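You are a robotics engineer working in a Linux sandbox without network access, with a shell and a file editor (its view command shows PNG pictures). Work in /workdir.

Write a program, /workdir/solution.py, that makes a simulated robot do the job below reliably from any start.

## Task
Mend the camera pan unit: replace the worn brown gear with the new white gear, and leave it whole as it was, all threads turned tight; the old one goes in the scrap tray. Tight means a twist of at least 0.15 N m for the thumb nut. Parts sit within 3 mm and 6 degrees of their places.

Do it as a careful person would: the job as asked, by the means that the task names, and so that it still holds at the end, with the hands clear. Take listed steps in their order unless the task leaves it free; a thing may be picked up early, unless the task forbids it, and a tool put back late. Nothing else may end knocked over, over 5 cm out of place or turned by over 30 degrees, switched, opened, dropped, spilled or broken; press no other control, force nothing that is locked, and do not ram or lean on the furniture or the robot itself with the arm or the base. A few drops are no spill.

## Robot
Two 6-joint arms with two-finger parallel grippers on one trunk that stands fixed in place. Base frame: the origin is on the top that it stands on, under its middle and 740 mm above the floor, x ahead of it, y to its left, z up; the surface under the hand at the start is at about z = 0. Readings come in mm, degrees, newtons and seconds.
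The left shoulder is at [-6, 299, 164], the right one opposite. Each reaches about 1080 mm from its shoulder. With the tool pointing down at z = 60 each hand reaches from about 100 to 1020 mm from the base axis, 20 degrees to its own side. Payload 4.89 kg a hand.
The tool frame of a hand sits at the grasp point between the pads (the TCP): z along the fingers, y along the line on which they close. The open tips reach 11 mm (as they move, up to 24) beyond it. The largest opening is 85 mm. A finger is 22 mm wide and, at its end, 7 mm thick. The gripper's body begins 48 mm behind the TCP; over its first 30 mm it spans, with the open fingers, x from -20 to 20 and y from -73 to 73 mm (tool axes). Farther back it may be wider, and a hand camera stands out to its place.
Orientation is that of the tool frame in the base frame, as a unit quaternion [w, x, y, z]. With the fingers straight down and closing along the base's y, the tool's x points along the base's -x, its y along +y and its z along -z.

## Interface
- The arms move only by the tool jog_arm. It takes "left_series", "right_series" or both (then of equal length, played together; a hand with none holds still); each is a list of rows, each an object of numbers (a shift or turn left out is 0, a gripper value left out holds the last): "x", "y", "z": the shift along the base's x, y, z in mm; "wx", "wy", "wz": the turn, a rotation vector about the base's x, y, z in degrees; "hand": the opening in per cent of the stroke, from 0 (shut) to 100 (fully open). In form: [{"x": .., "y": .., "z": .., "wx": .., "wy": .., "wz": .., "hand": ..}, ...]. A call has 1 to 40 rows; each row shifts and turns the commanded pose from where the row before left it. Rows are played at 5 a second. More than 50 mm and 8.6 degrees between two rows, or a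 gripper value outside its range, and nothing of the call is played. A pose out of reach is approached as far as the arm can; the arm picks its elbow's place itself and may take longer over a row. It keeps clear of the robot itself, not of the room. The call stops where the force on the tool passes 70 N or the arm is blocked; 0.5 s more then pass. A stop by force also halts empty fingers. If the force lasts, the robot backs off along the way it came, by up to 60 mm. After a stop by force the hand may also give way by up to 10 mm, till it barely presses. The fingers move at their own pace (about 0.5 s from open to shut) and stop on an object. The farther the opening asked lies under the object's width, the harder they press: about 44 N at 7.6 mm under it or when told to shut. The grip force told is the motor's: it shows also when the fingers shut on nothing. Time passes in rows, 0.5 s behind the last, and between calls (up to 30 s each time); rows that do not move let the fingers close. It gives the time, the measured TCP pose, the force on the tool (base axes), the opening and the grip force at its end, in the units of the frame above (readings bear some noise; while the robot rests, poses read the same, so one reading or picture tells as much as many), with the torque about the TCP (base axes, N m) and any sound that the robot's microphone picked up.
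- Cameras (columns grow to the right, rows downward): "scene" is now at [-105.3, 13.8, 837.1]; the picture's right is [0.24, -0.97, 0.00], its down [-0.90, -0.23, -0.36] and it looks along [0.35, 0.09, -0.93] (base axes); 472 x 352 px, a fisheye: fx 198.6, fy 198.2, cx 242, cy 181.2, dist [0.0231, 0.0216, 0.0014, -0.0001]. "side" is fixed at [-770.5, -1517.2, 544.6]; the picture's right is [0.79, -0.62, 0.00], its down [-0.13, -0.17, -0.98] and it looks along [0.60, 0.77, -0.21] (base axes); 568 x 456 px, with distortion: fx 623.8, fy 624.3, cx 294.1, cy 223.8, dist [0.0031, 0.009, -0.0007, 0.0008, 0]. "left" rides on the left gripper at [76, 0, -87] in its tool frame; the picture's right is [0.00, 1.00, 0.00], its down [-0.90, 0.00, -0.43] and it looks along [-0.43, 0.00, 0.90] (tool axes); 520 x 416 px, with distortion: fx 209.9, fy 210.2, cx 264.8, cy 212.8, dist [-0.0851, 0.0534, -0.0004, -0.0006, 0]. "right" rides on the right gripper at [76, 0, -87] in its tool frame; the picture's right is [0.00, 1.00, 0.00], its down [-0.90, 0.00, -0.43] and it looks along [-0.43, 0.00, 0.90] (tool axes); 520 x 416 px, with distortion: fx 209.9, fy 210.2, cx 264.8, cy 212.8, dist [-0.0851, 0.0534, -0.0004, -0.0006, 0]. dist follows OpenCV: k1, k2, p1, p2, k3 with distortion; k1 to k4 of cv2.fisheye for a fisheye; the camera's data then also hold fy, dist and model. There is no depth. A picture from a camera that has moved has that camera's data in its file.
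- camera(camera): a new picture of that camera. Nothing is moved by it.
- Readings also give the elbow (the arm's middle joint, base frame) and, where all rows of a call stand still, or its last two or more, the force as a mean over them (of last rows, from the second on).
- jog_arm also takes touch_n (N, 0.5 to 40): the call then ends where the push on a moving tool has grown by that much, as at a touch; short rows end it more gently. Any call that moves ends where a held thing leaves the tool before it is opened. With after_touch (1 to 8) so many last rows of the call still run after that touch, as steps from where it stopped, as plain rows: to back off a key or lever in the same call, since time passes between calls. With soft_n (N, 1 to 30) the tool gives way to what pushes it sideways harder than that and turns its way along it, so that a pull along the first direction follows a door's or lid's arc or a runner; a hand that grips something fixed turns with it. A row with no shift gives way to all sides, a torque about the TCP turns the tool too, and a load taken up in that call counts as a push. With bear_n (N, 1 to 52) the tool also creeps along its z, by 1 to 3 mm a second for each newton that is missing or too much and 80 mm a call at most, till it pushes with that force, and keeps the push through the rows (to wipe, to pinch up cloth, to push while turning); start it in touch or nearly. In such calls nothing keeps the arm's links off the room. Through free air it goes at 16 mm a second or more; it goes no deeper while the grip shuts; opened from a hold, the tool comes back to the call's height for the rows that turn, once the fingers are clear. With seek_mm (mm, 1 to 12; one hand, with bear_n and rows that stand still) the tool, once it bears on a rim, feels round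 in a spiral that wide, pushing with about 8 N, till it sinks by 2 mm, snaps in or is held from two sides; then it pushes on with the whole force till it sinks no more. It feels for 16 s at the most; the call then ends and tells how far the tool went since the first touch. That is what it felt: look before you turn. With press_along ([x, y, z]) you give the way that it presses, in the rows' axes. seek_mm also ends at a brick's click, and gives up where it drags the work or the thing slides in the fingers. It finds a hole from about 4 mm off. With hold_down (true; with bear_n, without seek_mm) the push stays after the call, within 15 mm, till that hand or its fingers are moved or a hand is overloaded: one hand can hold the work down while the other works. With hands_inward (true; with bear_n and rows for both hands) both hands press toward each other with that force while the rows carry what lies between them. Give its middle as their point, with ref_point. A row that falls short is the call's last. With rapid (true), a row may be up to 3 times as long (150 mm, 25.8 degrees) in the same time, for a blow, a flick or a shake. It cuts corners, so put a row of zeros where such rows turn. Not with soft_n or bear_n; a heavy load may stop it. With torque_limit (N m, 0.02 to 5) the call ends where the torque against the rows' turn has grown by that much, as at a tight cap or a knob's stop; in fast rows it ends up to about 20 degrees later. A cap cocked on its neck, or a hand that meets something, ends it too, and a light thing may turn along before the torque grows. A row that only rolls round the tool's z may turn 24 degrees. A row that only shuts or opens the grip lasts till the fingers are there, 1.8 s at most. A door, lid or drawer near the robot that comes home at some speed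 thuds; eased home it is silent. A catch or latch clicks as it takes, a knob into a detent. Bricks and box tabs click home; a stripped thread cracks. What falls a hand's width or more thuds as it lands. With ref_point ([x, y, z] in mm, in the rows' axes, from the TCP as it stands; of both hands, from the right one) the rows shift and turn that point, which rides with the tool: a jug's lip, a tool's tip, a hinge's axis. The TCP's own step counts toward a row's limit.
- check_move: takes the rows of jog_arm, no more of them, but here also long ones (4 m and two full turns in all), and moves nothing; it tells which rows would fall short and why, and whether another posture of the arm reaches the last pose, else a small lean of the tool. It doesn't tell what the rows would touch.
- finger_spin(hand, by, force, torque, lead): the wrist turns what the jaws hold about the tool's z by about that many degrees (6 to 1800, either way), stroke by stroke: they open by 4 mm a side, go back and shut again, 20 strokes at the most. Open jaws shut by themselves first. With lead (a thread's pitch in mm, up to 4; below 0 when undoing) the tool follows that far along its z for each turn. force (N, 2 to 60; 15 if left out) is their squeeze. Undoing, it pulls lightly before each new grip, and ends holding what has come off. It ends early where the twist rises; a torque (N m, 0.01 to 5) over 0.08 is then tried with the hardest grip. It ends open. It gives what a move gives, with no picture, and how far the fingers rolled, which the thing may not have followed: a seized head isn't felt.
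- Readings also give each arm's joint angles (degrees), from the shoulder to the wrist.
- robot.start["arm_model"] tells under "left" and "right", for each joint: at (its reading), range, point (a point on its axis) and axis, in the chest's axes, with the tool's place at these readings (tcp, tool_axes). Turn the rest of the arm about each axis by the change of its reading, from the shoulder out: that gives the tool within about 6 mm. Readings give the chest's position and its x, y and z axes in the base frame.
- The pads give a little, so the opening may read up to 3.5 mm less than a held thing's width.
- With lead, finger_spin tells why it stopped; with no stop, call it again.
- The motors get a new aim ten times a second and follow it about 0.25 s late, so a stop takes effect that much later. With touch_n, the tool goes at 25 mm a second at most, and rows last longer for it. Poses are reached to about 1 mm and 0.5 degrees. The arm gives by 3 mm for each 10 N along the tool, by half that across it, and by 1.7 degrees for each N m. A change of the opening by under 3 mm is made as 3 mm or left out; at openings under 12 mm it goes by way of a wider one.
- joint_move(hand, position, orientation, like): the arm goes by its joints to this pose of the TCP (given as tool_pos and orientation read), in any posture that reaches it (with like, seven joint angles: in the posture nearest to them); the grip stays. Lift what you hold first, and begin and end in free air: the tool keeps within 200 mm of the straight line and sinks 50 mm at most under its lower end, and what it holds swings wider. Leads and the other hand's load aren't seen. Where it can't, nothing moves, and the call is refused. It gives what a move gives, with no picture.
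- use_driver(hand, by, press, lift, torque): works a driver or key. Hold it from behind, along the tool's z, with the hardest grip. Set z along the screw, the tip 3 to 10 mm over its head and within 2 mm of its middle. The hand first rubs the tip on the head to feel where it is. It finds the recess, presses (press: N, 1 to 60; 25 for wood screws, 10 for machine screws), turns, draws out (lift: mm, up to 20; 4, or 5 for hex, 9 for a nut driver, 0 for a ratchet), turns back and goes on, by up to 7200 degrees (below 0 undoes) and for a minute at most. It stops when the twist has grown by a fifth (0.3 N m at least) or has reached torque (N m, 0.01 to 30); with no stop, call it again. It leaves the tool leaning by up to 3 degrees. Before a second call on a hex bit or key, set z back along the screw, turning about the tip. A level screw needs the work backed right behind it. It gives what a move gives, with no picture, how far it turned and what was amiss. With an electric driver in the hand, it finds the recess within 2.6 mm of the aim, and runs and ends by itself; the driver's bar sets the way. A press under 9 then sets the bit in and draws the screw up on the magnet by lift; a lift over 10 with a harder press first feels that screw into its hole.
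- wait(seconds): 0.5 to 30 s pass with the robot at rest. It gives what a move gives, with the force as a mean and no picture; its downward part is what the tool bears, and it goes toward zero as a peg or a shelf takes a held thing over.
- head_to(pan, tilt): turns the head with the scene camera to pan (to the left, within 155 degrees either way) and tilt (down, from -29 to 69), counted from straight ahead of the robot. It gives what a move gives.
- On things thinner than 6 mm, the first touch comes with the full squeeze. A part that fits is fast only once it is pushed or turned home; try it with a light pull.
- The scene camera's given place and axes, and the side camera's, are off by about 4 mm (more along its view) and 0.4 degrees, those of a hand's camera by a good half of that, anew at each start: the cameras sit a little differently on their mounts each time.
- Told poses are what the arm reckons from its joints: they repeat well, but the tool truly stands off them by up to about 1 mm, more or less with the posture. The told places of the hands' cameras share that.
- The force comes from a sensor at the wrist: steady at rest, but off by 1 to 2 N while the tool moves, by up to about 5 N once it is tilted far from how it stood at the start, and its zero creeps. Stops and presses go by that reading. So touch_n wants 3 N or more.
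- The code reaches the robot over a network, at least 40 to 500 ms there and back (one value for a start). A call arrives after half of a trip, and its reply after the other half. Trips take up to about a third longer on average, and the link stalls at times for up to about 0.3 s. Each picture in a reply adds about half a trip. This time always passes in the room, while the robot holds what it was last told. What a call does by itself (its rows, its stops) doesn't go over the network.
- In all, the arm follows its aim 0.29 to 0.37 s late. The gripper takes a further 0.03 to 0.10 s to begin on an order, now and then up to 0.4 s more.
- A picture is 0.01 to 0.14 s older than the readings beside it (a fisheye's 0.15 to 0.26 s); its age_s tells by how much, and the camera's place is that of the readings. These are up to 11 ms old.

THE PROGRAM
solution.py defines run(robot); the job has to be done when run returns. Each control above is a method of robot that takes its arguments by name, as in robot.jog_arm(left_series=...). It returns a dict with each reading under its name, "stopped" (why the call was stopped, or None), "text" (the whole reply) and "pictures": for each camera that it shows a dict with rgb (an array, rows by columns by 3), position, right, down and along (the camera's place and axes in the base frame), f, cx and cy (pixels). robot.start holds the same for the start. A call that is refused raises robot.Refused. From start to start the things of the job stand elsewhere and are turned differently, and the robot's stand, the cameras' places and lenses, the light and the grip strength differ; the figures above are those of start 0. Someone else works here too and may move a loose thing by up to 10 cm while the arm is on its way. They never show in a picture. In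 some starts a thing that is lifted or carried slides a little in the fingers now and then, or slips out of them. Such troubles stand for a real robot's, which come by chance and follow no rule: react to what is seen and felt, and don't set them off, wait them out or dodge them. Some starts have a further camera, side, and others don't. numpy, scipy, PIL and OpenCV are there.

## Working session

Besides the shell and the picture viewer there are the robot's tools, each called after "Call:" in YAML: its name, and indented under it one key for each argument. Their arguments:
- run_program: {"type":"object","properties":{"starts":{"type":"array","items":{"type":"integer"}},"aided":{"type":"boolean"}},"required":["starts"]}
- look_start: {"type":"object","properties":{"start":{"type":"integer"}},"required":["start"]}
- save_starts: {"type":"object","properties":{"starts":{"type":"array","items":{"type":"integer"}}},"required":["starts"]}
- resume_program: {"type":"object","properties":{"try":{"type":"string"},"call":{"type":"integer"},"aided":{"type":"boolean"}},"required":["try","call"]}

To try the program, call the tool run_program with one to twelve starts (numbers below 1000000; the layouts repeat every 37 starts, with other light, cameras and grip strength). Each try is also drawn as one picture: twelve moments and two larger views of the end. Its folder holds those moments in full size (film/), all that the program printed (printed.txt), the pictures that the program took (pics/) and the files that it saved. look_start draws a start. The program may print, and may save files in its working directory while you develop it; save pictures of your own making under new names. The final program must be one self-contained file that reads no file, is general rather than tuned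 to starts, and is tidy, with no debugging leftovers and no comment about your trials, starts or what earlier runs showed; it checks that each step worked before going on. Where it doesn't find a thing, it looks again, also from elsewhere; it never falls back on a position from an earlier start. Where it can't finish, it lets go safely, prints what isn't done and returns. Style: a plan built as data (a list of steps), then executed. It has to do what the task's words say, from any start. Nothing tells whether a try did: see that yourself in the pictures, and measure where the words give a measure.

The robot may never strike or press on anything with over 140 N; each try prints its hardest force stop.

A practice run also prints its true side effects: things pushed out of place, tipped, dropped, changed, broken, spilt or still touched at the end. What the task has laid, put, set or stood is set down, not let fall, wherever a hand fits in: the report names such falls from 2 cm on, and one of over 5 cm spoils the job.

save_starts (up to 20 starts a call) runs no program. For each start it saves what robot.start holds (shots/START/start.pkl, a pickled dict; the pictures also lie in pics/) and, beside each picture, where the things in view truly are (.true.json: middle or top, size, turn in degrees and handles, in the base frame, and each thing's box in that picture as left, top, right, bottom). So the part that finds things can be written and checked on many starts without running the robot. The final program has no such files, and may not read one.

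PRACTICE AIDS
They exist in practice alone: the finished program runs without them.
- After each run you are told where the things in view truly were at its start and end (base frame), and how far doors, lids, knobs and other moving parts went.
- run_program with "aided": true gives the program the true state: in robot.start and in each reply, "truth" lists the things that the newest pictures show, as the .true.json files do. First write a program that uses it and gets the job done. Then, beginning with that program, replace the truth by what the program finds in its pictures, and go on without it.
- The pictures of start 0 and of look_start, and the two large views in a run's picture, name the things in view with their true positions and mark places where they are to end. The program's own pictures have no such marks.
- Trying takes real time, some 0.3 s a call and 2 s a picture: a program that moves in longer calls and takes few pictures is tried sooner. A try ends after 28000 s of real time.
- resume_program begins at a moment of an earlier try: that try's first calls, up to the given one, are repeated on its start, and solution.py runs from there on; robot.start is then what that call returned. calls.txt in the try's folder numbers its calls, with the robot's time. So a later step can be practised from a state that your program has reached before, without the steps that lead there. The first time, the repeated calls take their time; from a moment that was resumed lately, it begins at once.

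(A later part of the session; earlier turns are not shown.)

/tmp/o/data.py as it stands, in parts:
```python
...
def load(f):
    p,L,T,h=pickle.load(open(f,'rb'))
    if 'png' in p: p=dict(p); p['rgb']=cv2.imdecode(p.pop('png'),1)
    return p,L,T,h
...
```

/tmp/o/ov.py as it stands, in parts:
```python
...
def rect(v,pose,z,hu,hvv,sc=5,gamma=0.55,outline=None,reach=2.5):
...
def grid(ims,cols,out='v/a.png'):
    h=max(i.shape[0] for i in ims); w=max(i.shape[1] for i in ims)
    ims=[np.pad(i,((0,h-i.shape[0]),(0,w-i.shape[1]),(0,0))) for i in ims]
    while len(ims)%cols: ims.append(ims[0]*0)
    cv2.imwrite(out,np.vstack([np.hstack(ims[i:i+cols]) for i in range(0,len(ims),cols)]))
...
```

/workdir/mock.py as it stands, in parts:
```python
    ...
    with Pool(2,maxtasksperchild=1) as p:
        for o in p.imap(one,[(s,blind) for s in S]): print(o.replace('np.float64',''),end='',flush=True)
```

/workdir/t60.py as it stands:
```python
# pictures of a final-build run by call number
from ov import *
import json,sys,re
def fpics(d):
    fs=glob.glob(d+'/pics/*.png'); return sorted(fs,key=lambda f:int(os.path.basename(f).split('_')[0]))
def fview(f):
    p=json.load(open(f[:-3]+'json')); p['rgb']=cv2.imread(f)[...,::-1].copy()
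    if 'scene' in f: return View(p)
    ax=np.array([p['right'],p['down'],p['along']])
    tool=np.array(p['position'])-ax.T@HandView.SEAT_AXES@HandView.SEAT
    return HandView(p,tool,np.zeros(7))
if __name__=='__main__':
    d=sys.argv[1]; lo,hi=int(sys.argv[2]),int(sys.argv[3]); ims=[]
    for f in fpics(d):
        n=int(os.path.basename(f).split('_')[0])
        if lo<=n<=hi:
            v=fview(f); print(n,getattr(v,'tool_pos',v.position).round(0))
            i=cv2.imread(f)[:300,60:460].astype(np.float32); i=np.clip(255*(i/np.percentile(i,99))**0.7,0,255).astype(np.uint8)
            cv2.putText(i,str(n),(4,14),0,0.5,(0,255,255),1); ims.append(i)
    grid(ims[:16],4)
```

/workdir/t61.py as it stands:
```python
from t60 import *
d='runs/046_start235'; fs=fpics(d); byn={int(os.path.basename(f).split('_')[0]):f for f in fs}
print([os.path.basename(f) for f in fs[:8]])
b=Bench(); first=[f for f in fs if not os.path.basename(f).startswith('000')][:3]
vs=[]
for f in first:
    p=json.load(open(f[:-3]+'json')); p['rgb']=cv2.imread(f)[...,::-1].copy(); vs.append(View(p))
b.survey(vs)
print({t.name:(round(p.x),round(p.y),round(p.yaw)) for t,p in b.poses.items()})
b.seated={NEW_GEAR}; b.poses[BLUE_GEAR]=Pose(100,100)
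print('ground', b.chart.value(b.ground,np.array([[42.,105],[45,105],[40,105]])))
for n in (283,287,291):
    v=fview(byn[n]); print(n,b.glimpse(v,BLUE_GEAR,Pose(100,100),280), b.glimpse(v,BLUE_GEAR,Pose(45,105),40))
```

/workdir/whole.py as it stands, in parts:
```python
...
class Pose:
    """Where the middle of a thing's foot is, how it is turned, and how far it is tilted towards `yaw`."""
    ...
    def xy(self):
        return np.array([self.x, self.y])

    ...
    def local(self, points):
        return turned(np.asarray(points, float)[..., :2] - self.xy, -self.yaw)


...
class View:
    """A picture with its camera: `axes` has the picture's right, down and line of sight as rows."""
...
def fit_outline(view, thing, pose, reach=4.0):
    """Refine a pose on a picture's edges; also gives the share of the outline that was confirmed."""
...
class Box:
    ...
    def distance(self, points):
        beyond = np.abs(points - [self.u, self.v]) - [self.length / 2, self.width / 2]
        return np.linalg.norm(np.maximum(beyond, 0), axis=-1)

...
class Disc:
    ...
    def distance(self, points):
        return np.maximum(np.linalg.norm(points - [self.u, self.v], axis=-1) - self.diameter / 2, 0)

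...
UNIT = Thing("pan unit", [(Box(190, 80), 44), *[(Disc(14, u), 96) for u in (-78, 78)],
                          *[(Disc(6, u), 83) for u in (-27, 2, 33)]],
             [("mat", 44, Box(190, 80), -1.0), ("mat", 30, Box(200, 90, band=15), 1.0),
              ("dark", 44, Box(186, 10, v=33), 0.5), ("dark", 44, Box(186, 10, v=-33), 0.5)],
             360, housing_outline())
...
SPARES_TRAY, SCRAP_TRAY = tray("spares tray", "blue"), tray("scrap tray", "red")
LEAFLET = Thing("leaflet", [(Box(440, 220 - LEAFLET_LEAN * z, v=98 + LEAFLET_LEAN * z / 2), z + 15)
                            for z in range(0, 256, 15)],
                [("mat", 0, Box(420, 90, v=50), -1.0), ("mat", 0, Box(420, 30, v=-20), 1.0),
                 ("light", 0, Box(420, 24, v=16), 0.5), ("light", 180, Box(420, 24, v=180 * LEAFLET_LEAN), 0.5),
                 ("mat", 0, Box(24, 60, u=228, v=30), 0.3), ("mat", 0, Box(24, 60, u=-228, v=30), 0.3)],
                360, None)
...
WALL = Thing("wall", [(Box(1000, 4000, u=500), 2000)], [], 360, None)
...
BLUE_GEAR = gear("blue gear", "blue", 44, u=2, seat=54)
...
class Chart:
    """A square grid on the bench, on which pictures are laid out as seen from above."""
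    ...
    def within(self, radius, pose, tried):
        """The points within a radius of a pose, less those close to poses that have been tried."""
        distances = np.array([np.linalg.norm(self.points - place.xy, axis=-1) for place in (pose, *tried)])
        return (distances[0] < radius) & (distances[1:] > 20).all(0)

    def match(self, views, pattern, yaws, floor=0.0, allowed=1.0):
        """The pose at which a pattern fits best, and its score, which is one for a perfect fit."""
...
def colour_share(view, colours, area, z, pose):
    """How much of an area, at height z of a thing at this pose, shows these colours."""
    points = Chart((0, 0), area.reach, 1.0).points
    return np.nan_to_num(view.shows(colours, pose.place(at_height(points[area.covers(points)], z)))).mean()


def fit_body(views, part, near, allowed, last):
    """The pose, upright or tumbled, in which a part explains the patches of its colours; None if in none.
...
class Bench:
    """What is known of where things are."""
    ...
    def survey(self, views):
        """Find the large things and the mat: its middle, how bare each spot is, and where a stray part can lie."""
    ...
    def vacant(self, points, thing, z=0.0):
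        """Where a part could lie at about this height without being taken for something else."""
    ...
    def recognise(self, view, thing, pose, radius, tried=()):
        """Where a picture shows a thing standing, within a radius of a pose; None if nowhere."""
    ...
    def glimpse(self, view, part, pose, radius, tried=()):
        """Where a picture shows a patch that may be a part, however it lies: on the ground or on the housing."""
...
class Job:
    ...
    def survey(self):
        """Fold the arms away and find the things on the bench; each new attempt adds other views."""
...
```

View /workdir/v/a.png

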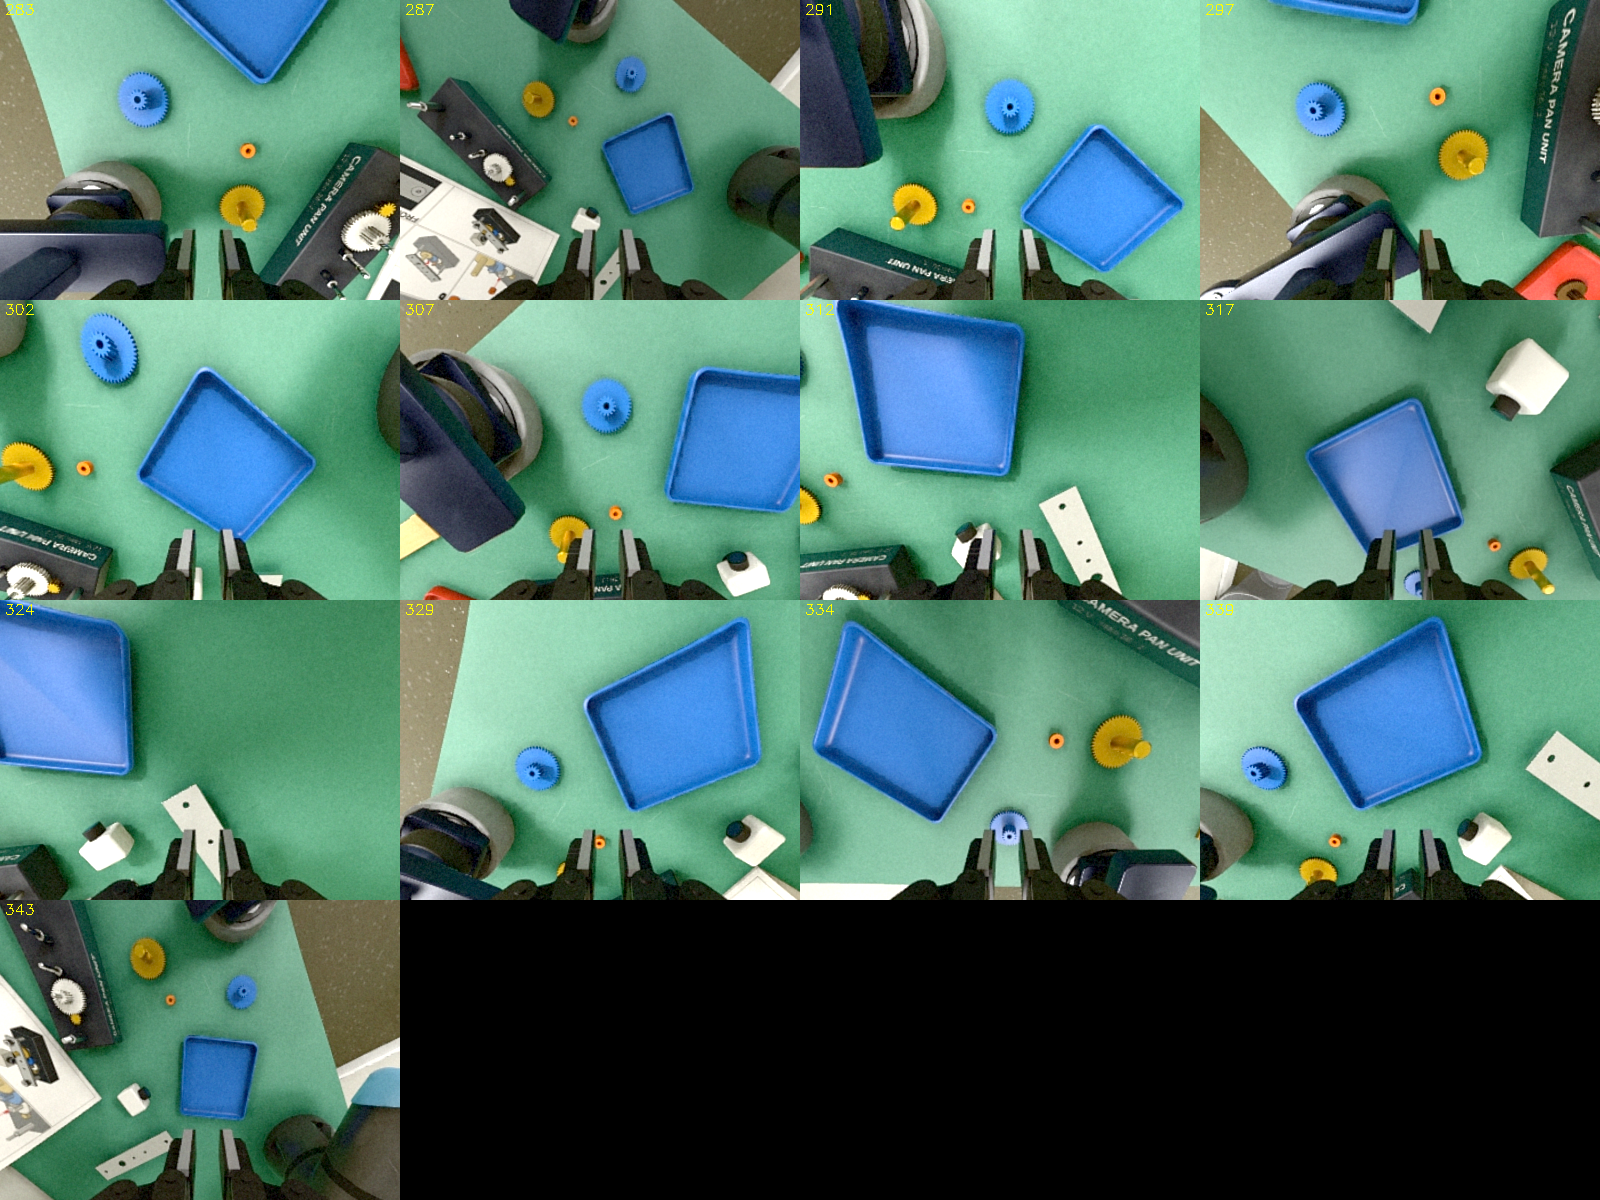

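```bash
cd /workdir && cat >> t61.py <<'E'
views=[fview(byn[n]) for n in (291,297,302)]
near=b.glimpse(views[0],BLUE_GEAR,Pose(45,105),40)
g=fit_body(views,BLUE_GEAR,near,lambda xy:b.vacant(xy,BLUE_GEAR,0),Pose(100,100)); print('body',g)
for n in (283,291,297,307):
    v=fview(byn[n]); s=b.recognise(v,BLUE_GEAR,g,30); print(n,s)
    if s:
        print('  floor',[round(colour_share(v,c,replace(BLUE_GEAR.footprint,band=14),0.0,s),2) for c in ('blue','red')], fit_outline(v,BLUE_GEAR,s))
v=fview(byn[307]); 
grid([rect(v,Pose(42,106),5,40,40,outline=BLUE_GEAR), rect(fview(byn[291]),Pose(42,106),5,40,40,outline=BLUE_GEAR)],2)
E
python3 t61.py 2>&1 | sed 's/np.float64//g' | tail -10
```

```text
{'robot': (0, 0, 0), 'pan unit': (250, -35, 246), 'leaflet': (340, -80, 268), 'spares tray': (145, 210, 50), 'scrap tray': (205, -250, 120), 'new white gear': (145, 210, 50), 'wall': (645, 0, 0)}
ground [0.40 1.00 0.00]
283 Pose(x=(45.0), y=(111.0), yaw=0.0, z=0.0, tilt=0.0, spin=0.0) Pose(x=(45.0), y=(112.33333333333333), yaw=0.0, z=0.0, tilt=0.0, spin=0.0)
287 Pose(x=(41.333333333333336), y=(103.66666666666667), yaw=0.0, z=0.0, tilt=0.0, spin=0.0) Pose(x=(41.333333333333336), y=(105.0), yaw=0.0, z=0.0, tilt=0.0, spin=0.0)
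291 Pose(x=(41.333333333333336), y=(107.33333333333333), yaw=0.0, z=0.0, tilt=0.0, spin=0.0) Pose(x=(41.333333333333336), y=(108.66666666666667), yaw=0.0, z=0.0, tilt=0.0, spin=0.0)
body Pose(x=(38.60614976834384), y=(107.49642922740681), yaw=(0.0), z=(0.0), tilt=(0.0), spin=(0.0))
283 None
291 None
297 None
307 None
```

```bash
cd /workdir && cat >> t61.py <<'E'
for n in (268,283,291,297,307):
    v=fview(byn[n]); p=Pose(100,100) if n==268 else g
    ch=Chart(p.xy,30+31,1.0)
    print(n, ch.match([v],BLUE_GEAR.pattern,[0],0,ch.within(30,p,())), b.vacant(p.xy[None],BLUE_GEAR))
    print('   ',[round(colour_share(v,c,a,z,p),2) for c,z,a,w in BLUE_GEAR.pattern])
for t,p in b.poses.items():
    print(t.name,[float(a.distance(p.local(g.xy)).round()) for a,_ in t.blocks][:6])
E
python3 t61.py 2>&1 | sed 's/np.float64//g' | tail -18
```

```text
268 (Pose(x=(99.0), y=(104.0), yaw=0, z=0, tilt=0.0, spin=0.0), np.float32(0.9971006)) [ True]
    [np.float32(0.95), np.float32(0.12), np.float32(1.0)]
283 (Pose(x=(44.60614976834384), y=(111.49642922740681), yaw=0, z=0, tilt=0.0, spin=0.0), np.float32(0.99837404)) [ True]
    [np.float32(0.86), np.float32(0.24), np.float32(1.0)]
291 (Pose(x=(38.60614976834384), y=(107.49642922740681), yaw=0, z=0, tilt=0.0, spin=0.0), np.float32(0.9978207)) [ True]
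    [np.float32(1.0), np.float32(0.0), np.float32(1.0)]
297 (Pose(x=(47.60614976834384), y=(110.49642922740681), yaw=0, z=0, tilt=0.0, spin=0.0), np.float32(0.9975969)) [ True]
    [np.float32(0.83), np.float32(0.28), np.float32(1.0)]
307 (Pose(x=(39.60614976834384), y=(109.49642922740681), yaw=0, z=0, tilt=0.0, spin=0.0), np.float32(0.99813145)) [ True]
    [np.float32(1.0), np.float32(0.03), np.float32(1.0)]
robot [77.0, 56.0, 100.0, 233.0, 448.0]
pan unit [211.0, 246.0, 272.0, 249.0, 252.0, 260.0]
leaflet [296.0, 303.0, 310.0, 318.0, 325.0, 333.0]
spares tray [105.0, 87.0, 77.0, 213.0]
scrap tray [324.0, 335.0, 459.0, 323.0]
new white gear [128.0, 142.0]
wall [606.0]
blue gear [40.0, 56.0]
```

```bash
cd /workdir && diff old/final_040.py solution.py
```

```text
41,43c41,43
< def stance(yaw, lean):
<     """The axes of a thing that is turned to `yaw` and leans that way."""
<     return Rotation.from_euler("yz", [lean, yaw], degrees=True).as_matrix()
---
> def stance(yaw, lean, spin=0.0):
>     """The axes of a thing that is turned to `yaw`, leans that way, and is then spun about its own z."""
>     return Rotation.from_euler("zyz", [spin, lean, yaw], degrees=True).as_matrix()
207a208
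>     spin: float = 0.0
214c215
<         return np.asarray(points, float) @ stance(self.yaw, self.tilt).T + [self.x, self.y, self.z]
---
>         return np.asarray(points, float) @ stance(self.yaw, self.tilt, self.spin).T + [self.x, self.y, self.z]
283a285,288
>     def shows(self, colours, points):
>         """How far the picture has one of these colours at each point; NaN where it does not show the point."""
>         return self.sample(points, sum(self.colours[colour] for colour in colours.split()))
> 
437a443,446
>     def width(self):
>         return self.diameter
> 
>     @property
491a501,503
>     body: list              # its convex pieces, the main one first
>     lies: list              # the ways in which it can come to rest: (least tilt, greatest tilt, spin)
>     trim: str = ""          # colours of its further pieces, if they differ from those of the main one
493d504
<     cylinders: tuple = ()   # for a round part: (diameter, bottom, top), the widest first
495,498c506,517
<     @functools.cached_property
<     def rims(self):
<         """Points on the two rims of each of its cylinders."""
<         return np.array([np.vstack([circle(size, z)[:, :3] for z in ends]) for size, *ends in self.cylinders])
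---
>     @property
>     def middle(self):
>         return np.array([self.footprint.u, self.footprint.v, self.body[0][:, 2].mean()])
> 
> 
> def prism(bottom, top, width, length=0.0, corner=3.0):
>     """Points on the lower and on the upper rim of a cylinder, or of a block with rounded corners."""
>     outward = along(np.arange(7.5, 360, 15))
>     rim = outward * width / 2
>     if length:
>         rim = corner * outward + np.sign(outward) * [length / 2 - corner, width / 2 - corner]
>     return np.vstack([at_height(rim, bottom), at_height(rim, top)])
516c535,536
<     return Part(name, blocks, pattern, 0, circle(diameter + 1, face), cylinders=cylinders, **placing)
---
>     return Part(name, blocks, pattern, 0, circle(diameter + 1, face), lies=[(0, 0, 0), (180, 180, 0), (40, 150, 0)],
>                 body=[prism(bottom, top, size) for size, bottom, top in cylinders], **placing)
556a577
> WALL = Thing("wall", [(Box(1000, 4000, u=500), 2000)], [], 360, None)
571,572c592,595
<              u=0, pin=112, rest=78, seat=78, grip=10, width=40, opening=55, turns=(0, 180))
< STUDY_CAMERA = Part("study camera", [(Box(46, 46, v=-6), 43)],
---
>              u=0, pin=112, rest=78, seat=78, grip=10, width=40, opening=55, turns=(0, 180),
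>              body=[prism(0, 6, 40, 184)], lies=[(0, 0, 0), (1, 30, 0)])
> LENS = prism(-29, -15, 19)[:, [0, 2, 1]] + [0, 0, 28]
> STUDY_CAMERA = Part("study camera", [(Box(44, 44, v=-7), 43)],
576c599,601
<                     u=33, pin=112, rest=111, seat=101, grip=38, width=44, opening=64, turns=(90, -90), fit="snap")
---
>                     u=33, pin=112, rest=111, seat=101, grip=38, width=44, opening=64, turns=(90, -90),
>                     body=[prism(12, 43, 31, 44), prism(0, 12, 19), LENS], trim="dark", fit="snap",
>                     lies=[(0, 0, 0), (180, 180, 0), *[(35, 100, spin) for spin in range(0, 360, 90)]])
591,592c616
<         seen = np.array([v.sample(at_height(self.points, z), sum(v.colours[c] for c in colours.split()))
<                          for v in views])
---
>         seen = np.array([view.shows(colours, at_height(self.points, z)) for view in views])
625,626c649
<     points = pose.place(at_height(points[area.covers(points)], z))
<     return np.nan_to_num(view.sample(points, sum(view.colours[c] for c in colours.split()))).mean()
---
>     return np.nan_to_num(view.shows(colours, pose.place(at_height(points[area.covers(points)], z)))).mean()
629,630c652,653
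< def fit_body(views, part, near, allowed):
<     """The pose, upright or tumbled, in which a round part explains the patches of its colour; None if in none.
---
> def fit_body(views, part, near, allowed, last):
>     """The pose, upright or tumbled, in which a part explains the patches of its colours; None if in none.
635,641c658,667
<     size, level = part.footprint.diameter, near.z + part.height / 2
<     chart = Chart(near.xy, 30 + size, size / 36)
<     patches = [chart.layer([view], part.colours, level) * allowed(chart.points) > 0.5 for view in views]
< 
<     def posed(tilt, yaw, x, y, bottom):
<         points = Pose(0, 0, yaw, 0, tilt).place(part.rims).reshape(-1, 3)
<         return Pose(*([x, y] - points.mean(0)[:2]), yaw, bottom - points[:, 2].min(), tilt)
---
>     size, level = part.footprint.width, near.z + part.height / 2
>     chart = Chart(near.xy, 30 + size / 2 + part.footprint.reach, size / 36)
>     main, trim = (np.array([view.shows(colours, at_height(chart.points, level)) for view in views])
>                   * allowed(chart.points) for colours in (part.colours, part.trim or part.colours))
>     likely = np.uint8((main > 0.5) + 2 * (trim > 0.5))      # one bit for the main piece, one for the others
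>     possible = likely | np.uint8(3 * ((trim > 0.5) | np.isnan(trim)))
> 
>     def posed(tilt, spin, yaw, x, y, bottom):
>         points = Pose(0, 0, yaw, 0, tilt, spin).place(part.body).reshape(-1, 3)
>         return Pose(*([x, y] - points.mean(0)[:2]), yaw, bottom - points[:, 2].min(), tilt, spin)
645,646c671,673
<         rims, axis = posed(*p[:-1]).place(part.rims), stance(p[1], p[0])[:, 2]
<         rims += p[-1] * unit(rims - rims.mean(1, keepdims=True))
---
>         pieces, axis = posed(*p[:-1]).place(part.body), stance(p[2], p[0])[:, 2]
>         middles = pieces.mean(1)
>         pieces += p[-1] * unit(pieces - middles[:, None])
648c675
<             cells = (view.on_plane(view.rays(rims), level)[..., :2] - chart.points[0, 0]) / chart.pitch
---
>             cells = (view.on_plane(view.rays(pieces), level)[..., :2] - chart.points[0, 0]) / chart.pitch
651,653c678,680
<             for rim in corners:
<                 cv2.fillConvexPoly(shadow, cv2.convexHull(rim), 1, shift=4)
<             sight = unit(rims[0, 0] - view.position)
---
>             for i in np.argsort(-np.linalg.norm(middles - view.position, axis=1)):
>                 cv2.fillConvexPoly(shadow, cv2.convexHull(corners[i]), 2 if i else 1, shift=4)
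>             sight = unit(middles[0] - view.position)
656c683
<             yield shadow > 0
---
>             yield shadow
659,661c686,693
<         """Less for a better fit. The two level poses get a bonus, as they have fewer ways to adapt."""
<         count = sum(np.count_nonzero(shadow) - 2 * np.count_nonzero(shadow & patch)
<                     for shadow, patch in zip(shadows(p), patches))
---
>         """Less for a better fit. The two level poses get a bonus, as they have fewer ways to adapt.
> 
>         The study camera's lens looks much like its socket, so there the pose nearer to the last one gets it.
>         """
>         drawn = np.array(list(shadows(p)))
>         count = np.count_nonzero(drawn) - np.count_nonzero(drawn & likely) - np.count_nonzero(drawn & possible)
>         if part is STUDY_CAMERA:
>             return count * (1 + 0.04 * np.sum(stance(p[2], p[0], p[1]) * stance(last.yaw, last.tilt, last.spin)))
664,667c696,703
<     ways = [((0, 0), (0, 0)), ((180, 180), (0, 0)), *[((40, 150), (yaw, yaw + 70)) for yaw in range(0, 360, 60)]]
<     bottoms = near.z + 2, near.z + (45 if near.z > 30 else 7)
<     box = [*(near.xy[:, None] + [-0.4 * size, 0.4 * size]), bottoms, (-1, 2)]
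<     fits = [differential_evolution(misses, [*way, *box], popsize=8, maxiter=40, polish=False, seed=0) for way in ways]
---
>     def propped(tilt):
>         return near.z > 30 or part is PLATE and tilt > 0
> 
>     sectors = [(yaw, yaw + 70) for yaw in range(0, 360, 60)]
>     ways = [[(least, most), (spin, spin), yaws, *(near.xy[:, None] + [-0.4 * size, 0.4 * size]),
>              (near.z + 2, near.z + (45 if propped(least) else 7)), (-1, 2)]
>             for least, most, spin in part.lies for yaws in (sectors if part.period or least < most else [(0, 0)])]
>     fits = [differential_evolution(misses, way, popsize=8, maxiter=40, polish=False, seed=0) for way in ways]
669,671c705,709
<     inside, around = np.mean([(patch[shadow].mean(), patch[ndimage.binary_dilation(shadow, None, 10) ^ shadow].mean())
<                               for shadow, patch in zip(shadows(best), patches)], 0)
<     tilt, yaw, x, y, bottom, _ = best
---
>     drawn = np.array(list(shadows(best)))
>     around = ndimage.binary_dilation(drawn, iterations=10, axes=(1, 2)) & (drawn == 0)
>     if np.count_nonzero(drawn & likely) < 0.6 * np.count_nonzero(drawn) or (main[around] > 0.5).mean() > 0.3:
>         return None
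>     tilt, spin, yaw, x, y, bottom, _ = best
674,675c712
<     bottom = max(bottom - 3, near.z) if near.z > 30 else near.z
<     return posed(tilt, yaw, x, y, bottom) if inside > 0.6 and around < 0.3 else None
---
>     return posed(tilt, spin, yaw, x, y, max(bottom - 3, near.z) if propped(tilt) else near.z)
703a741,743
>         side = np.sign(self.poses[LEAFLET].x)
>         edge = np.percentile((side * self.chart.points[..., 0] * mat).max(0), 75)
>         self.poses[WALL] = Pose(side * edge, 0.0, 90 - 90 * side)
756c796
<         return seen if score > (0.7 if radius < 30 else 0.6) else None
---
>         return seen if score > (0.6 if radius >= 30 else 0.8 if isinstance(thing, Part) else 0.7) else None
759,762c799,805
<         """Where a picture shows a patch that may be a round part, however it lies: on the ground or on the housing."""
<         size = part.footprint.diameter
<         chart = Chart(pose.xy, radius + size, size / 12)
<         pattern = [(part.colours, 8, Disc(0.8 * size), 1.0), (part.colours, 8, Disc(1.5 * size + 4, band=6), -1.0)]
---
>         """Where a picture shows a patch that may be a part, however it lies: on the ground or on the housing."""
>         size, level = part.footprint.width, max(part.middle[2], 8.0)
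>         chart = Chart(pose.xy, radius + size / 2 + part.footprint.reach, size / 12)
>         core, around, yaws = Disc(0.8 * size), Disc(1.5 * size + 4, band=6), [0.0]
>         if part is PLATE:
>             core, around, yaws = Box(180, 36), Box(204, 52, band=10), range(0, 180, 5)
>         pattern = [(part.colours, level, core, 1.0), (part.colours, level, around, -1.0)]
766c809
<         seen, score = max((chart.match([view], pattern, [0.0], z, floor & chart.within(radius, pose, tried)
---
>         seen, score = max((chart.match([view], pattern, yaws, z, floor & chart.within(radius, pose, tried)
787a831
>     spin: float = 0.0
796c840
<     def ways(cls, part, tilt, depth):
---
>     def ways(cls, part, pose, depth):
798,803c842,851
<         if tilt:
<             size = part.footprint.diameter
<             turns = range(0, 360, 10) if tilt == 180 else (180, 168, 192, 0, 12, -12)
<             holds = [cls(part, turn, depth, size, size + 16, tilt, proper=tilt == 180 or turn > 90) for turn in turns]
<             if tilt < 180 and part.height < size:
<                 holds += [cls(part, turn, depth, part.height, size + 16, tilt, proper=False) for turn in (90, -90)]
---
>         if pose.tilt:
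>             size, tilt = part.footprint.width, pose.tilt
>             if part.period:
>                 turns = range(0, 360, 90 if tilt == 180 else 180)
>             else:
>                 turns = range(0, 360, 10) if tilt == 180 else (180, 168, 192, 0, 12, -12)
>             across = cls(part, 0.0, depth, size, size + 16, tilt, pose.spin)
>             holds = [replace(across, turn=turn, proper=tilt == 180 or turn > 90) for turn in turns]
>             if tilt < 180 and part.height < size and part is not PLATE:
>                 holds += [replace(across, turn=turn, width=part.height, proper=False) for turn in (90, -90)]
808,809c856,857
<         reach = 70.0 if part is PLATE else 7.0
<         return holds + [replace(hold, shift=shift, proper=False) for hold in holds for shift in (-reach, reach)]
---
>         shifts = (-75.0, -35.0, 35.0, 75.0) if part is PLATE else (-7.0, 7.0)
>         return holds + [replace(hold, shift=shift, proper=False) for hold in holds for shift in shifts]
953a1002
>         spot_it = bench.glimpse if isinstance(thing, Part) else bench.recognise
960c1009
<                     seen = (bench.recognise if thing.period else bench.glimpse)(view, thing, stand, 280, tried)
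---
>                     seen = spot_it(view, thing, stand, 280, tried)
967c1016
<         """Take a close look at a thing; None if it is not there. A stray round part may lie in any way."""
---
>         """Take a close look at a thing; None if it is not there. A stray part may lie in any way."""
973c1022,1023
<         if thing in bench.strays and not thing.period:
---
>         stray = isinstance(thing, Part) and thing in bench.strays
>         if stray:
979c1029
<             guess = fit_body(views, thing, near, lambda points: bench.vacant(points, thing, near.z))
---
>             guess = fit_body(views, thing, near, lambda xy: bench.vacant(xy, thing, near.z), bench.poses[thing])
983c1033
<         seen = bench.recognise(view, thing, guess, 20)
---
>         seen = bench.recognise(view, thing, guess, 30 if stray else 20)
986c1036
<         if isinstance(thing, Part) and guess.z < 15:
---
>         if isinstance(thing, Part) and guess.z < 10:
989c1039,1041
<         return measured if share > 0.45 else None
---
>         if stray and thing is PLATE and share < 0.7:
>             return replace(guess, tilt=1.0)
>         return measured if share > (0.45 if stray or thing is UNIT else 0.7) else None
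1065c1117
<         self.lift_to(top + 16)
---
>         self.lift_to(top + part.pin - part.seat + 6)
1073c1125
<         depth = max(part.grip, FINGERS - 1 - pose.z + TRAY_FLOOR * (0 < pose.z < 10))
---
>         depth = part.grip if on_pin or 10 < pose.z < 30 else max(part.grip, FINGERS - 2.5)
1077,1078c1129,1130
<             middle = at_height(pose.place(part.rims[0]).mean(0), pose.place(part.rims)[..., 2].min() + depth)
<         holds = Hold.ways(part, pose.tilt, depth)
---
>             middle = at_height(pose.place(part.middle), pose.place(part.body)[..., 2].min() + depth)
>         holds = Hold.ways(part, pose, depth)
1108a1161,1178
>     def shove(self, part, pose):
>         """Push a part that leaves the fingers no room towards open ground, with the shut fingertips."""
>         body, middle = pose.place(part.body).reshape(-1, 3), pose.place(part.middle)[:2]
>         yaws = pose.yaw + np.arange(0.0, 360, 180 if part is PLATE else 20)
>         ways, yaws = np.tile(along(yaws), (2, 1)), np.r_[yaws - 90, yaws + 90]
>         behind = ((middle - body[:, :2]) @ ways.T).max(0)[:, None] + 12
>         starts = at_height(middle - behind * ways, body[:, 2].min() + FINGERS + 1)
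>         ends = starts + at_height((part.footprint.reach + 15) * ways, 0.0)
>         fronts = ends[:, :2] + (2 * behind - 12) * ways
>         room = self.bench.room(self.discs(np.linspace(starts, ends, 8), yaws, 0.0), [part]).min(0)
>         openness = np.minimum(self.bench.gap(fronts, ignore=[part]), self.bench.chart.value(self.bench.bare, fronts))
>         i = self.choose(starts, yaws, -5 * openness, np.where(self.spans(ends), room + 2, -1.0), 6.0)
>         self.travel(at_height(starts[i], TRAVEL), yaws[i], 0.0)
>         if self.move(starts[i], yaws[i], step=4.5, touch_n=5.0):
>             self.move(ends[i], yaws[i], step=4.0, touch_n=6.0)
>             self.bench.poses[part] = replace(pose, **dict(zip("xy", pose.xy + (self.pos - starts[i])[:2])))
>         self.rise()
> 
1160c1230,1232
<         options, costs = self.mat_places()
---
>         options, costs = self.mat_places(plate)
>         way = np.linspace(options[:, :2], self.bench.poses[UNIT].xy, 6)
>         costs += 2 * np.maximum(80 - self.bench.gap(way, ignore=[UNIT, *self.bench.seated]).min(0), 0)
1270c1342,1347
<             self.pick(part, pose, False)
---
>             try:
>                 self.pick(part, pose, False)
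>             except OutOfReach:
>                 if self.balks[self.hand, part]:
>                     self.hand.shove(part, pose)
>                 raise
1274c1351
<             options, costs = self.mat_places()
---
>             options, costs = self.mat_places(part)
1278d1354
<             bench.strays.add(part)
1301,1302c1377,1382
<     def mat_places(self):
<         """Places on bare mat, and what speaks against each: near the unit and within reach of both arms is best."""
---
>     def mat_places(self, part):
>         """Places on bare mat, and what speaks against each.
> 
>         Best is a hand's width from the unit and within reach of both arms; the more so if this hand has
>         failed to get the part to its goal, so that the other can take over.
>         """
1306c1386,1387
<         costs = np.linalg.norm(options[:, :2] - self.bench.poses[UNIT].xy, axis=1)
---
>         offsets = self.bench.poses[UNIT].local(options)
>         costs = np.linalg.norm(offsets, axis=1) + 3 * np.maximum(90 - UNIT.footprint.distance(offsets), 0)
1308c1389,1390
<             costs += np.clip(320 - hand.radius(options), 0, 100) + 100 * ~hand.spans(options)
---
>             costs += np.clip(320 - hand.radius(options), 0, 100)
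>             costs += (100 + 400 * self.balks[self.hand, part]) * ~hand.spans(options, 10.0)
1314c1396,1397
<         points, yaws = options[:, :3] + [0, 0, hold.depth], options[:, 3] + hold.turn
---
>         yaws = options[:, 3] + hold.turn
>         points = options[:, :3] + at_height(hold.shift * along(yaws), hold.depth)
1342c1425
<         self.set_down(place or self.best_place(hold, *self.mat_places(), on_mat=True))
---
>         self.set_down(place or self.best_place(hold, *self.mat_places(hold.part), on_mat=True))
1347,1348c1430,1431
<         height = max(place.z + hold.depth, FINGERS - 2)
<         hand.travel(at_height(place.xy, height + hold.play + 8), place.yaw + hold.turn, lean=hold.lean)
---
>         height, yaw = max(place.z + hold.depth, FINGERS - 2), place.yaw + hold.turn
>         hand.travel(at_height(place.xy + hold.shift * along(yaw), height + hold.play + 8), yaw, lean=hold.lean)
1356c1439,1440
<         bench.poses[hold.part] = Pose(*hand.pos[:2], hand.yaw - hold.turn, place.z)
---
>         bench.poses[hold.part] = Pose(*(hand.pos[:2] - hold.shift * along(yaw)), hand.yaw - hold.turn, place.z,
>                                       hold.tilt - hold.lean, hold.spin)
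1441c1525
< ATTEMPTS = 8
---
> ATTEMPTS = 10
```

```bash
cd /workdir && sed -n 1,60p mock.py | cut -c1-170; cat > t62.py <<'E'
from t60 import *
for d in sorted(glob.glob('runs/046_*')+glob.glob('runs/040_*')+glob.glob('runs/037_*')):
    fs=[f for f in fpics(d) if not os.path.basename(f).startswith('000')][:3]
    vs=[]
    for f in fs:
        p=json.load(open(f[:-3]+'json')); p['rgb']=cv2.imread(f)[...,::-1].copy(); vs.append(View(p))
    b=Bench(); b.survey([v for v in vs if v.usable])
    mat=b.bare>0; X=b.chart.points[...,0]
    hi=np.percentile(np.where(mat,X,-999).max(0),[50,75,90]); lo=-np.percentile(np.where(mat,-X,-999).max(0),[50,75,90])
    print(d[5:],int(d.split('start')[1])%37,lo,hi,[round(b.poses[t].x) for t in (LEAFLET,SPARES_TRAY,SCRAP_TRAY,UNIT,WALL)],flush=True)
E
python3 t62.py
```

```text
"""Planning test without the simulator: perfect arm, surveyed bench, no contact."""
import sys,whole
from ov import *
from multiprocessing import Pool
import io,contextlib
class Refused(Exception): pass
class Rob:
    Refused=Refused
    def __init__(s,d):
        s.d=d; s.P={}
        L=load(shots(d,'scene')[0])[1]
        s.start=dict(L,arm_model={"left": {"point": [[60, 420]]}, "right": {"point": [[60, -420]]}})
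        for h in('left','right'):
            q=L[h+'_orientation']; s.P[h]=[np.array(L[h+'_tool_pos'],float),Rotation.from_quat([*q[1:],q[0]]),85.]
        s.trace=[]; s.floor=-99; s.t=0
    def reply(s,stopped=None):
        o=dict(stopped=stopped,text='snap')
        for h,(p,R,w) in s.P.items():
            q=R.as_quat(); o.update({h+'_tool_pos':p.tolist(),h+'_orientation':[q[3],*q[:3]],h+'_wrist_force':[0,0,0],h+'_grip_width':w})
        return o
    def jog_arm(s,**k):
        h='left' if 'left_series' in k else 'right'; P=s.P[h]
        for r in k[h+'_series']:
            P[0]=P[0]+[r['x'],r['y'],r['z']]; P[1]=Rotation.from_rotvec([r['wx'],r['wy'],r['wz']],degrees=True)*P[1]
            if 'hand' in r: P[2]=r['hand']*.85
            s.t+=.2; s.watch(h,P)
        s.t+=.8
        return s.reply()
    def check_move(s,**k): return dict(text='')
    def head_to(s,**k): pass
    def finger_spin(s,**k): return s.reply('come off torque asked for')
    def camera(s,camera): return dict(pictures={camera:load(shots(s.d,{'scene':'scene','left':'idleL','right':'idleR'}[camera])[0])[0]})
def one(a):
    st,blind=a
    r=Rob(SURVEY[st]); K=known(SURVEY[st]); notes=[]; job=Job(r); r.job=job; worst={}
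    def watch(h,P):
        hand=job.hands[h=='right']
        if job.hand is not hand or P[0][2]>470: return
        M=P[1].as_matrix(); yaw=np.degrees(np.arctan2(-M[1,0],-M[0,0]))
        if not hand.spans(P[0]): worst['span']=worst.get('span',0)+1
        ign=[t for t in job.bench.seated]+[UNIT]+[t for t in job.bench.poses if isinstance(t,Part)] if P[0][2]<170 else []
        g=job.bench.room(hand.discs(P[0][None],np.array([yaw]),P[2],hand.hold if P[0][2]>170 else None),ign)[0]
        if g<worst.get('room',(99,))[0]: worst['room']=(round(g,1),P[0].round().tolist(),r.step)
    r.watch=watch
    def find(self,thing):
        pose=self.bench.poses[thing]
        self.look(thing,pose,TRAVEL-10 if thing is UNIT or thing.outline is None else 135.)
        return pose
    def grip(self,hold): r.P[self.side][2]=self.width=hold.width; self.hold=hold
    def feel(self,z,step=2): self.lift_to(z+6); return True
    Hand.find=find; Hand.grip=grip; Hand.feel_down=feel; Hand.feel_top=lambda s,p:s.rise() or True; Hand.plate_shift=lambda s:0.
    Hand.picture=lambda s:None
    u=K['pan unit housing']; U=Pose(*u['centre'][:2],u['yaw'])
    Bench.recognise=lambda s,v,t,p,r:U
    whole.fit_outline=lambda v,t,p,x=0:(p,1); whole.fit_mount=lambda vs,t,p:(notes.append('cal%d'%len(vs)),(np.zeros(7),p))[1]; whole.colour_share=lambda *a:1
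    use=Job.use; seq=[]
    out=io.StringIO()
    with contextlib.redirect_stdout(out):
        for step in PLAN:
            r.step=describe(step)
037_start212 27 [ -95.00 -100.00 -100.00] [595.00 600.00 600.00] [315, 145, 285, 170, 600]
037_start213 28 [-60.00 -60.00 -85.00] [650.00 650.00 655.00] [415, 365, 210, 190, 650]
037_start214 29 [-50.00 -60.00 -60.00] [635.00 635.00 635.00] [365, 120, 225, 225, 635]
037_start215 30 [-55.00 -55.00 -94.00] [645.00 650.00 650.00] [350, 300, 230, 200, 650]
037_start216 31 [-50.00 -55.00 -80.00] [640.00 645.00 645.00] [395, 295, 360, 155, 645]
037_start217 32 [-55.00 -55.00 -65.00] [635.00 635.00 635.00] [360, 140, 190, 285, 635]
037_start218 33 [-50.00 -50.00 -77.00] [645.00 650.00 650.00] [385, 230, 240, 270, 650]
037_start219 34 [-60.00 -60.00 -65.00] [640.00 640.00 645.00] [345, 210, 160, 155, 640]
037_start220 35 [-55.00 -55.00 -82.00] [590.00 640.00 645.00] [365, 310, 265, 155, 640]
037_start221 36 [-55.00 -55.00 -66.00] [645.00 650.00 650.00] [370, 235, 285, 175, 650]
037_start222 0 [-50.00 -55.00 -75.00] [640.00 645.00 650.00] [385, 190, 355, 170, 645]
037_start223 1 [-55.00 -55.00 -67.00] [635.00 640.00 640.00] [410, 200, 205, 265, 640]
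040_start247 25 [-50.00 -55.00 -75.00] [640.00 645.00 650.00] [380, 235, 255, 255, 645]
040_start248 26 [-50.00 -55.00 -55.00] [640.00 640.00 645.00] [315, 330, 185, 160, 640]
040_start249 27 [-100.00 -105.00 -105.00] [585.00 590.00 590.00] [305, 135, 280, 165, 590]
040_start250 28 [-55.00 -55.00 -82.00] [635.00 640.00 640.00] [400, 360, 205, 185, 640]
040_start251 29 [-50.00 -55.00 -55.00] [635.00 640.00 640.00] [365, 120, 230, 230, 640]
040_start252 30 [-50.00 -50.00 -55.00] [640.00 650.00 655.00] [350, 300, 230, 200, 650]
040_start253 31 [-55.00 -55.00 -90.00] [635.00 640.00 640.00] [390, 290, 355, 150, 640]
040_start254 32 [-50.00 -50.00 -55.00] [645.00 645.00 645.00] [370, 145, 195, 295, 645]
040_start255 33 [-55.00 -55.00 -85.00] [635.00 635.00 640.00] [375, 220, 235, 265, 635]
040_start256 34 [-50.00 -55.00 -55.00] [640.00 645.00 650.00] [350, 210, 160, 155, 645]
040_start257 35 [-55.00 -60.00 -75.00] [605.00 645.00 645.00] [370, 315, 265, 155, 645]
040_start258 36 [-60.00 -60.00 -85.00] [645.00 650.00 650.00] [370, 235, 285, 170, 650]
046_start235 13 [-50.00 -55.00 -65.00] [645.00 645.00 650.00] [340, 145, 205, 250, 645]
046_start236 14 [-55.00 -55.00 -80.00] [635.00 640.00 645.00] [370, 175, 220, 160, 640]
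046_start237 15 [-55.00 -55.00 -59.00] [635.00 645.00 645.00] [400, 210, 330, 200, 645]
046_start238 16 [-345.00 -350.00 -350.00] [355.00 360.00 360.00] [-105, 20, 65, 260, -350]
046_start239 17 [-50.00 -55.00 -55.00] [635.00 640.00 640.00] [390, 215, 245, 185, 640]
046_start240 18 [-55.00 -55.00 -68.00] [635.00 635.00 640.00] [375, 195, 250, 180, 635]
046_start241 19 [-60.00 -60.00 -70.00] [635.00 640.00 640.00] [385, 230, 210, 160, 640]
046_start242 20 [-335.00 -340.00 -345.00] [360.00 360.00 360.00] [-105, 150, 15, 180, -340]
046_start243 21 [-50.00 -55.00 -60.00] [635.00 635.00 640.00] [355, 190, 225, 175, 635]
046_start244 22 [ -55.00  -60.00 -105.00] [635.00 640.00 640.00] [405, 120, 250, 245, 640]
046_start245 23 [ -60.00  -60.00 -120.00] [635.00 645.00 645.00] [405, 320, 190, 315, 645]
046_start246 24 [-105.00 -105.00 -105.00] [585.00 585.00 590.00] [360, 140, 235, 140, 585]
```

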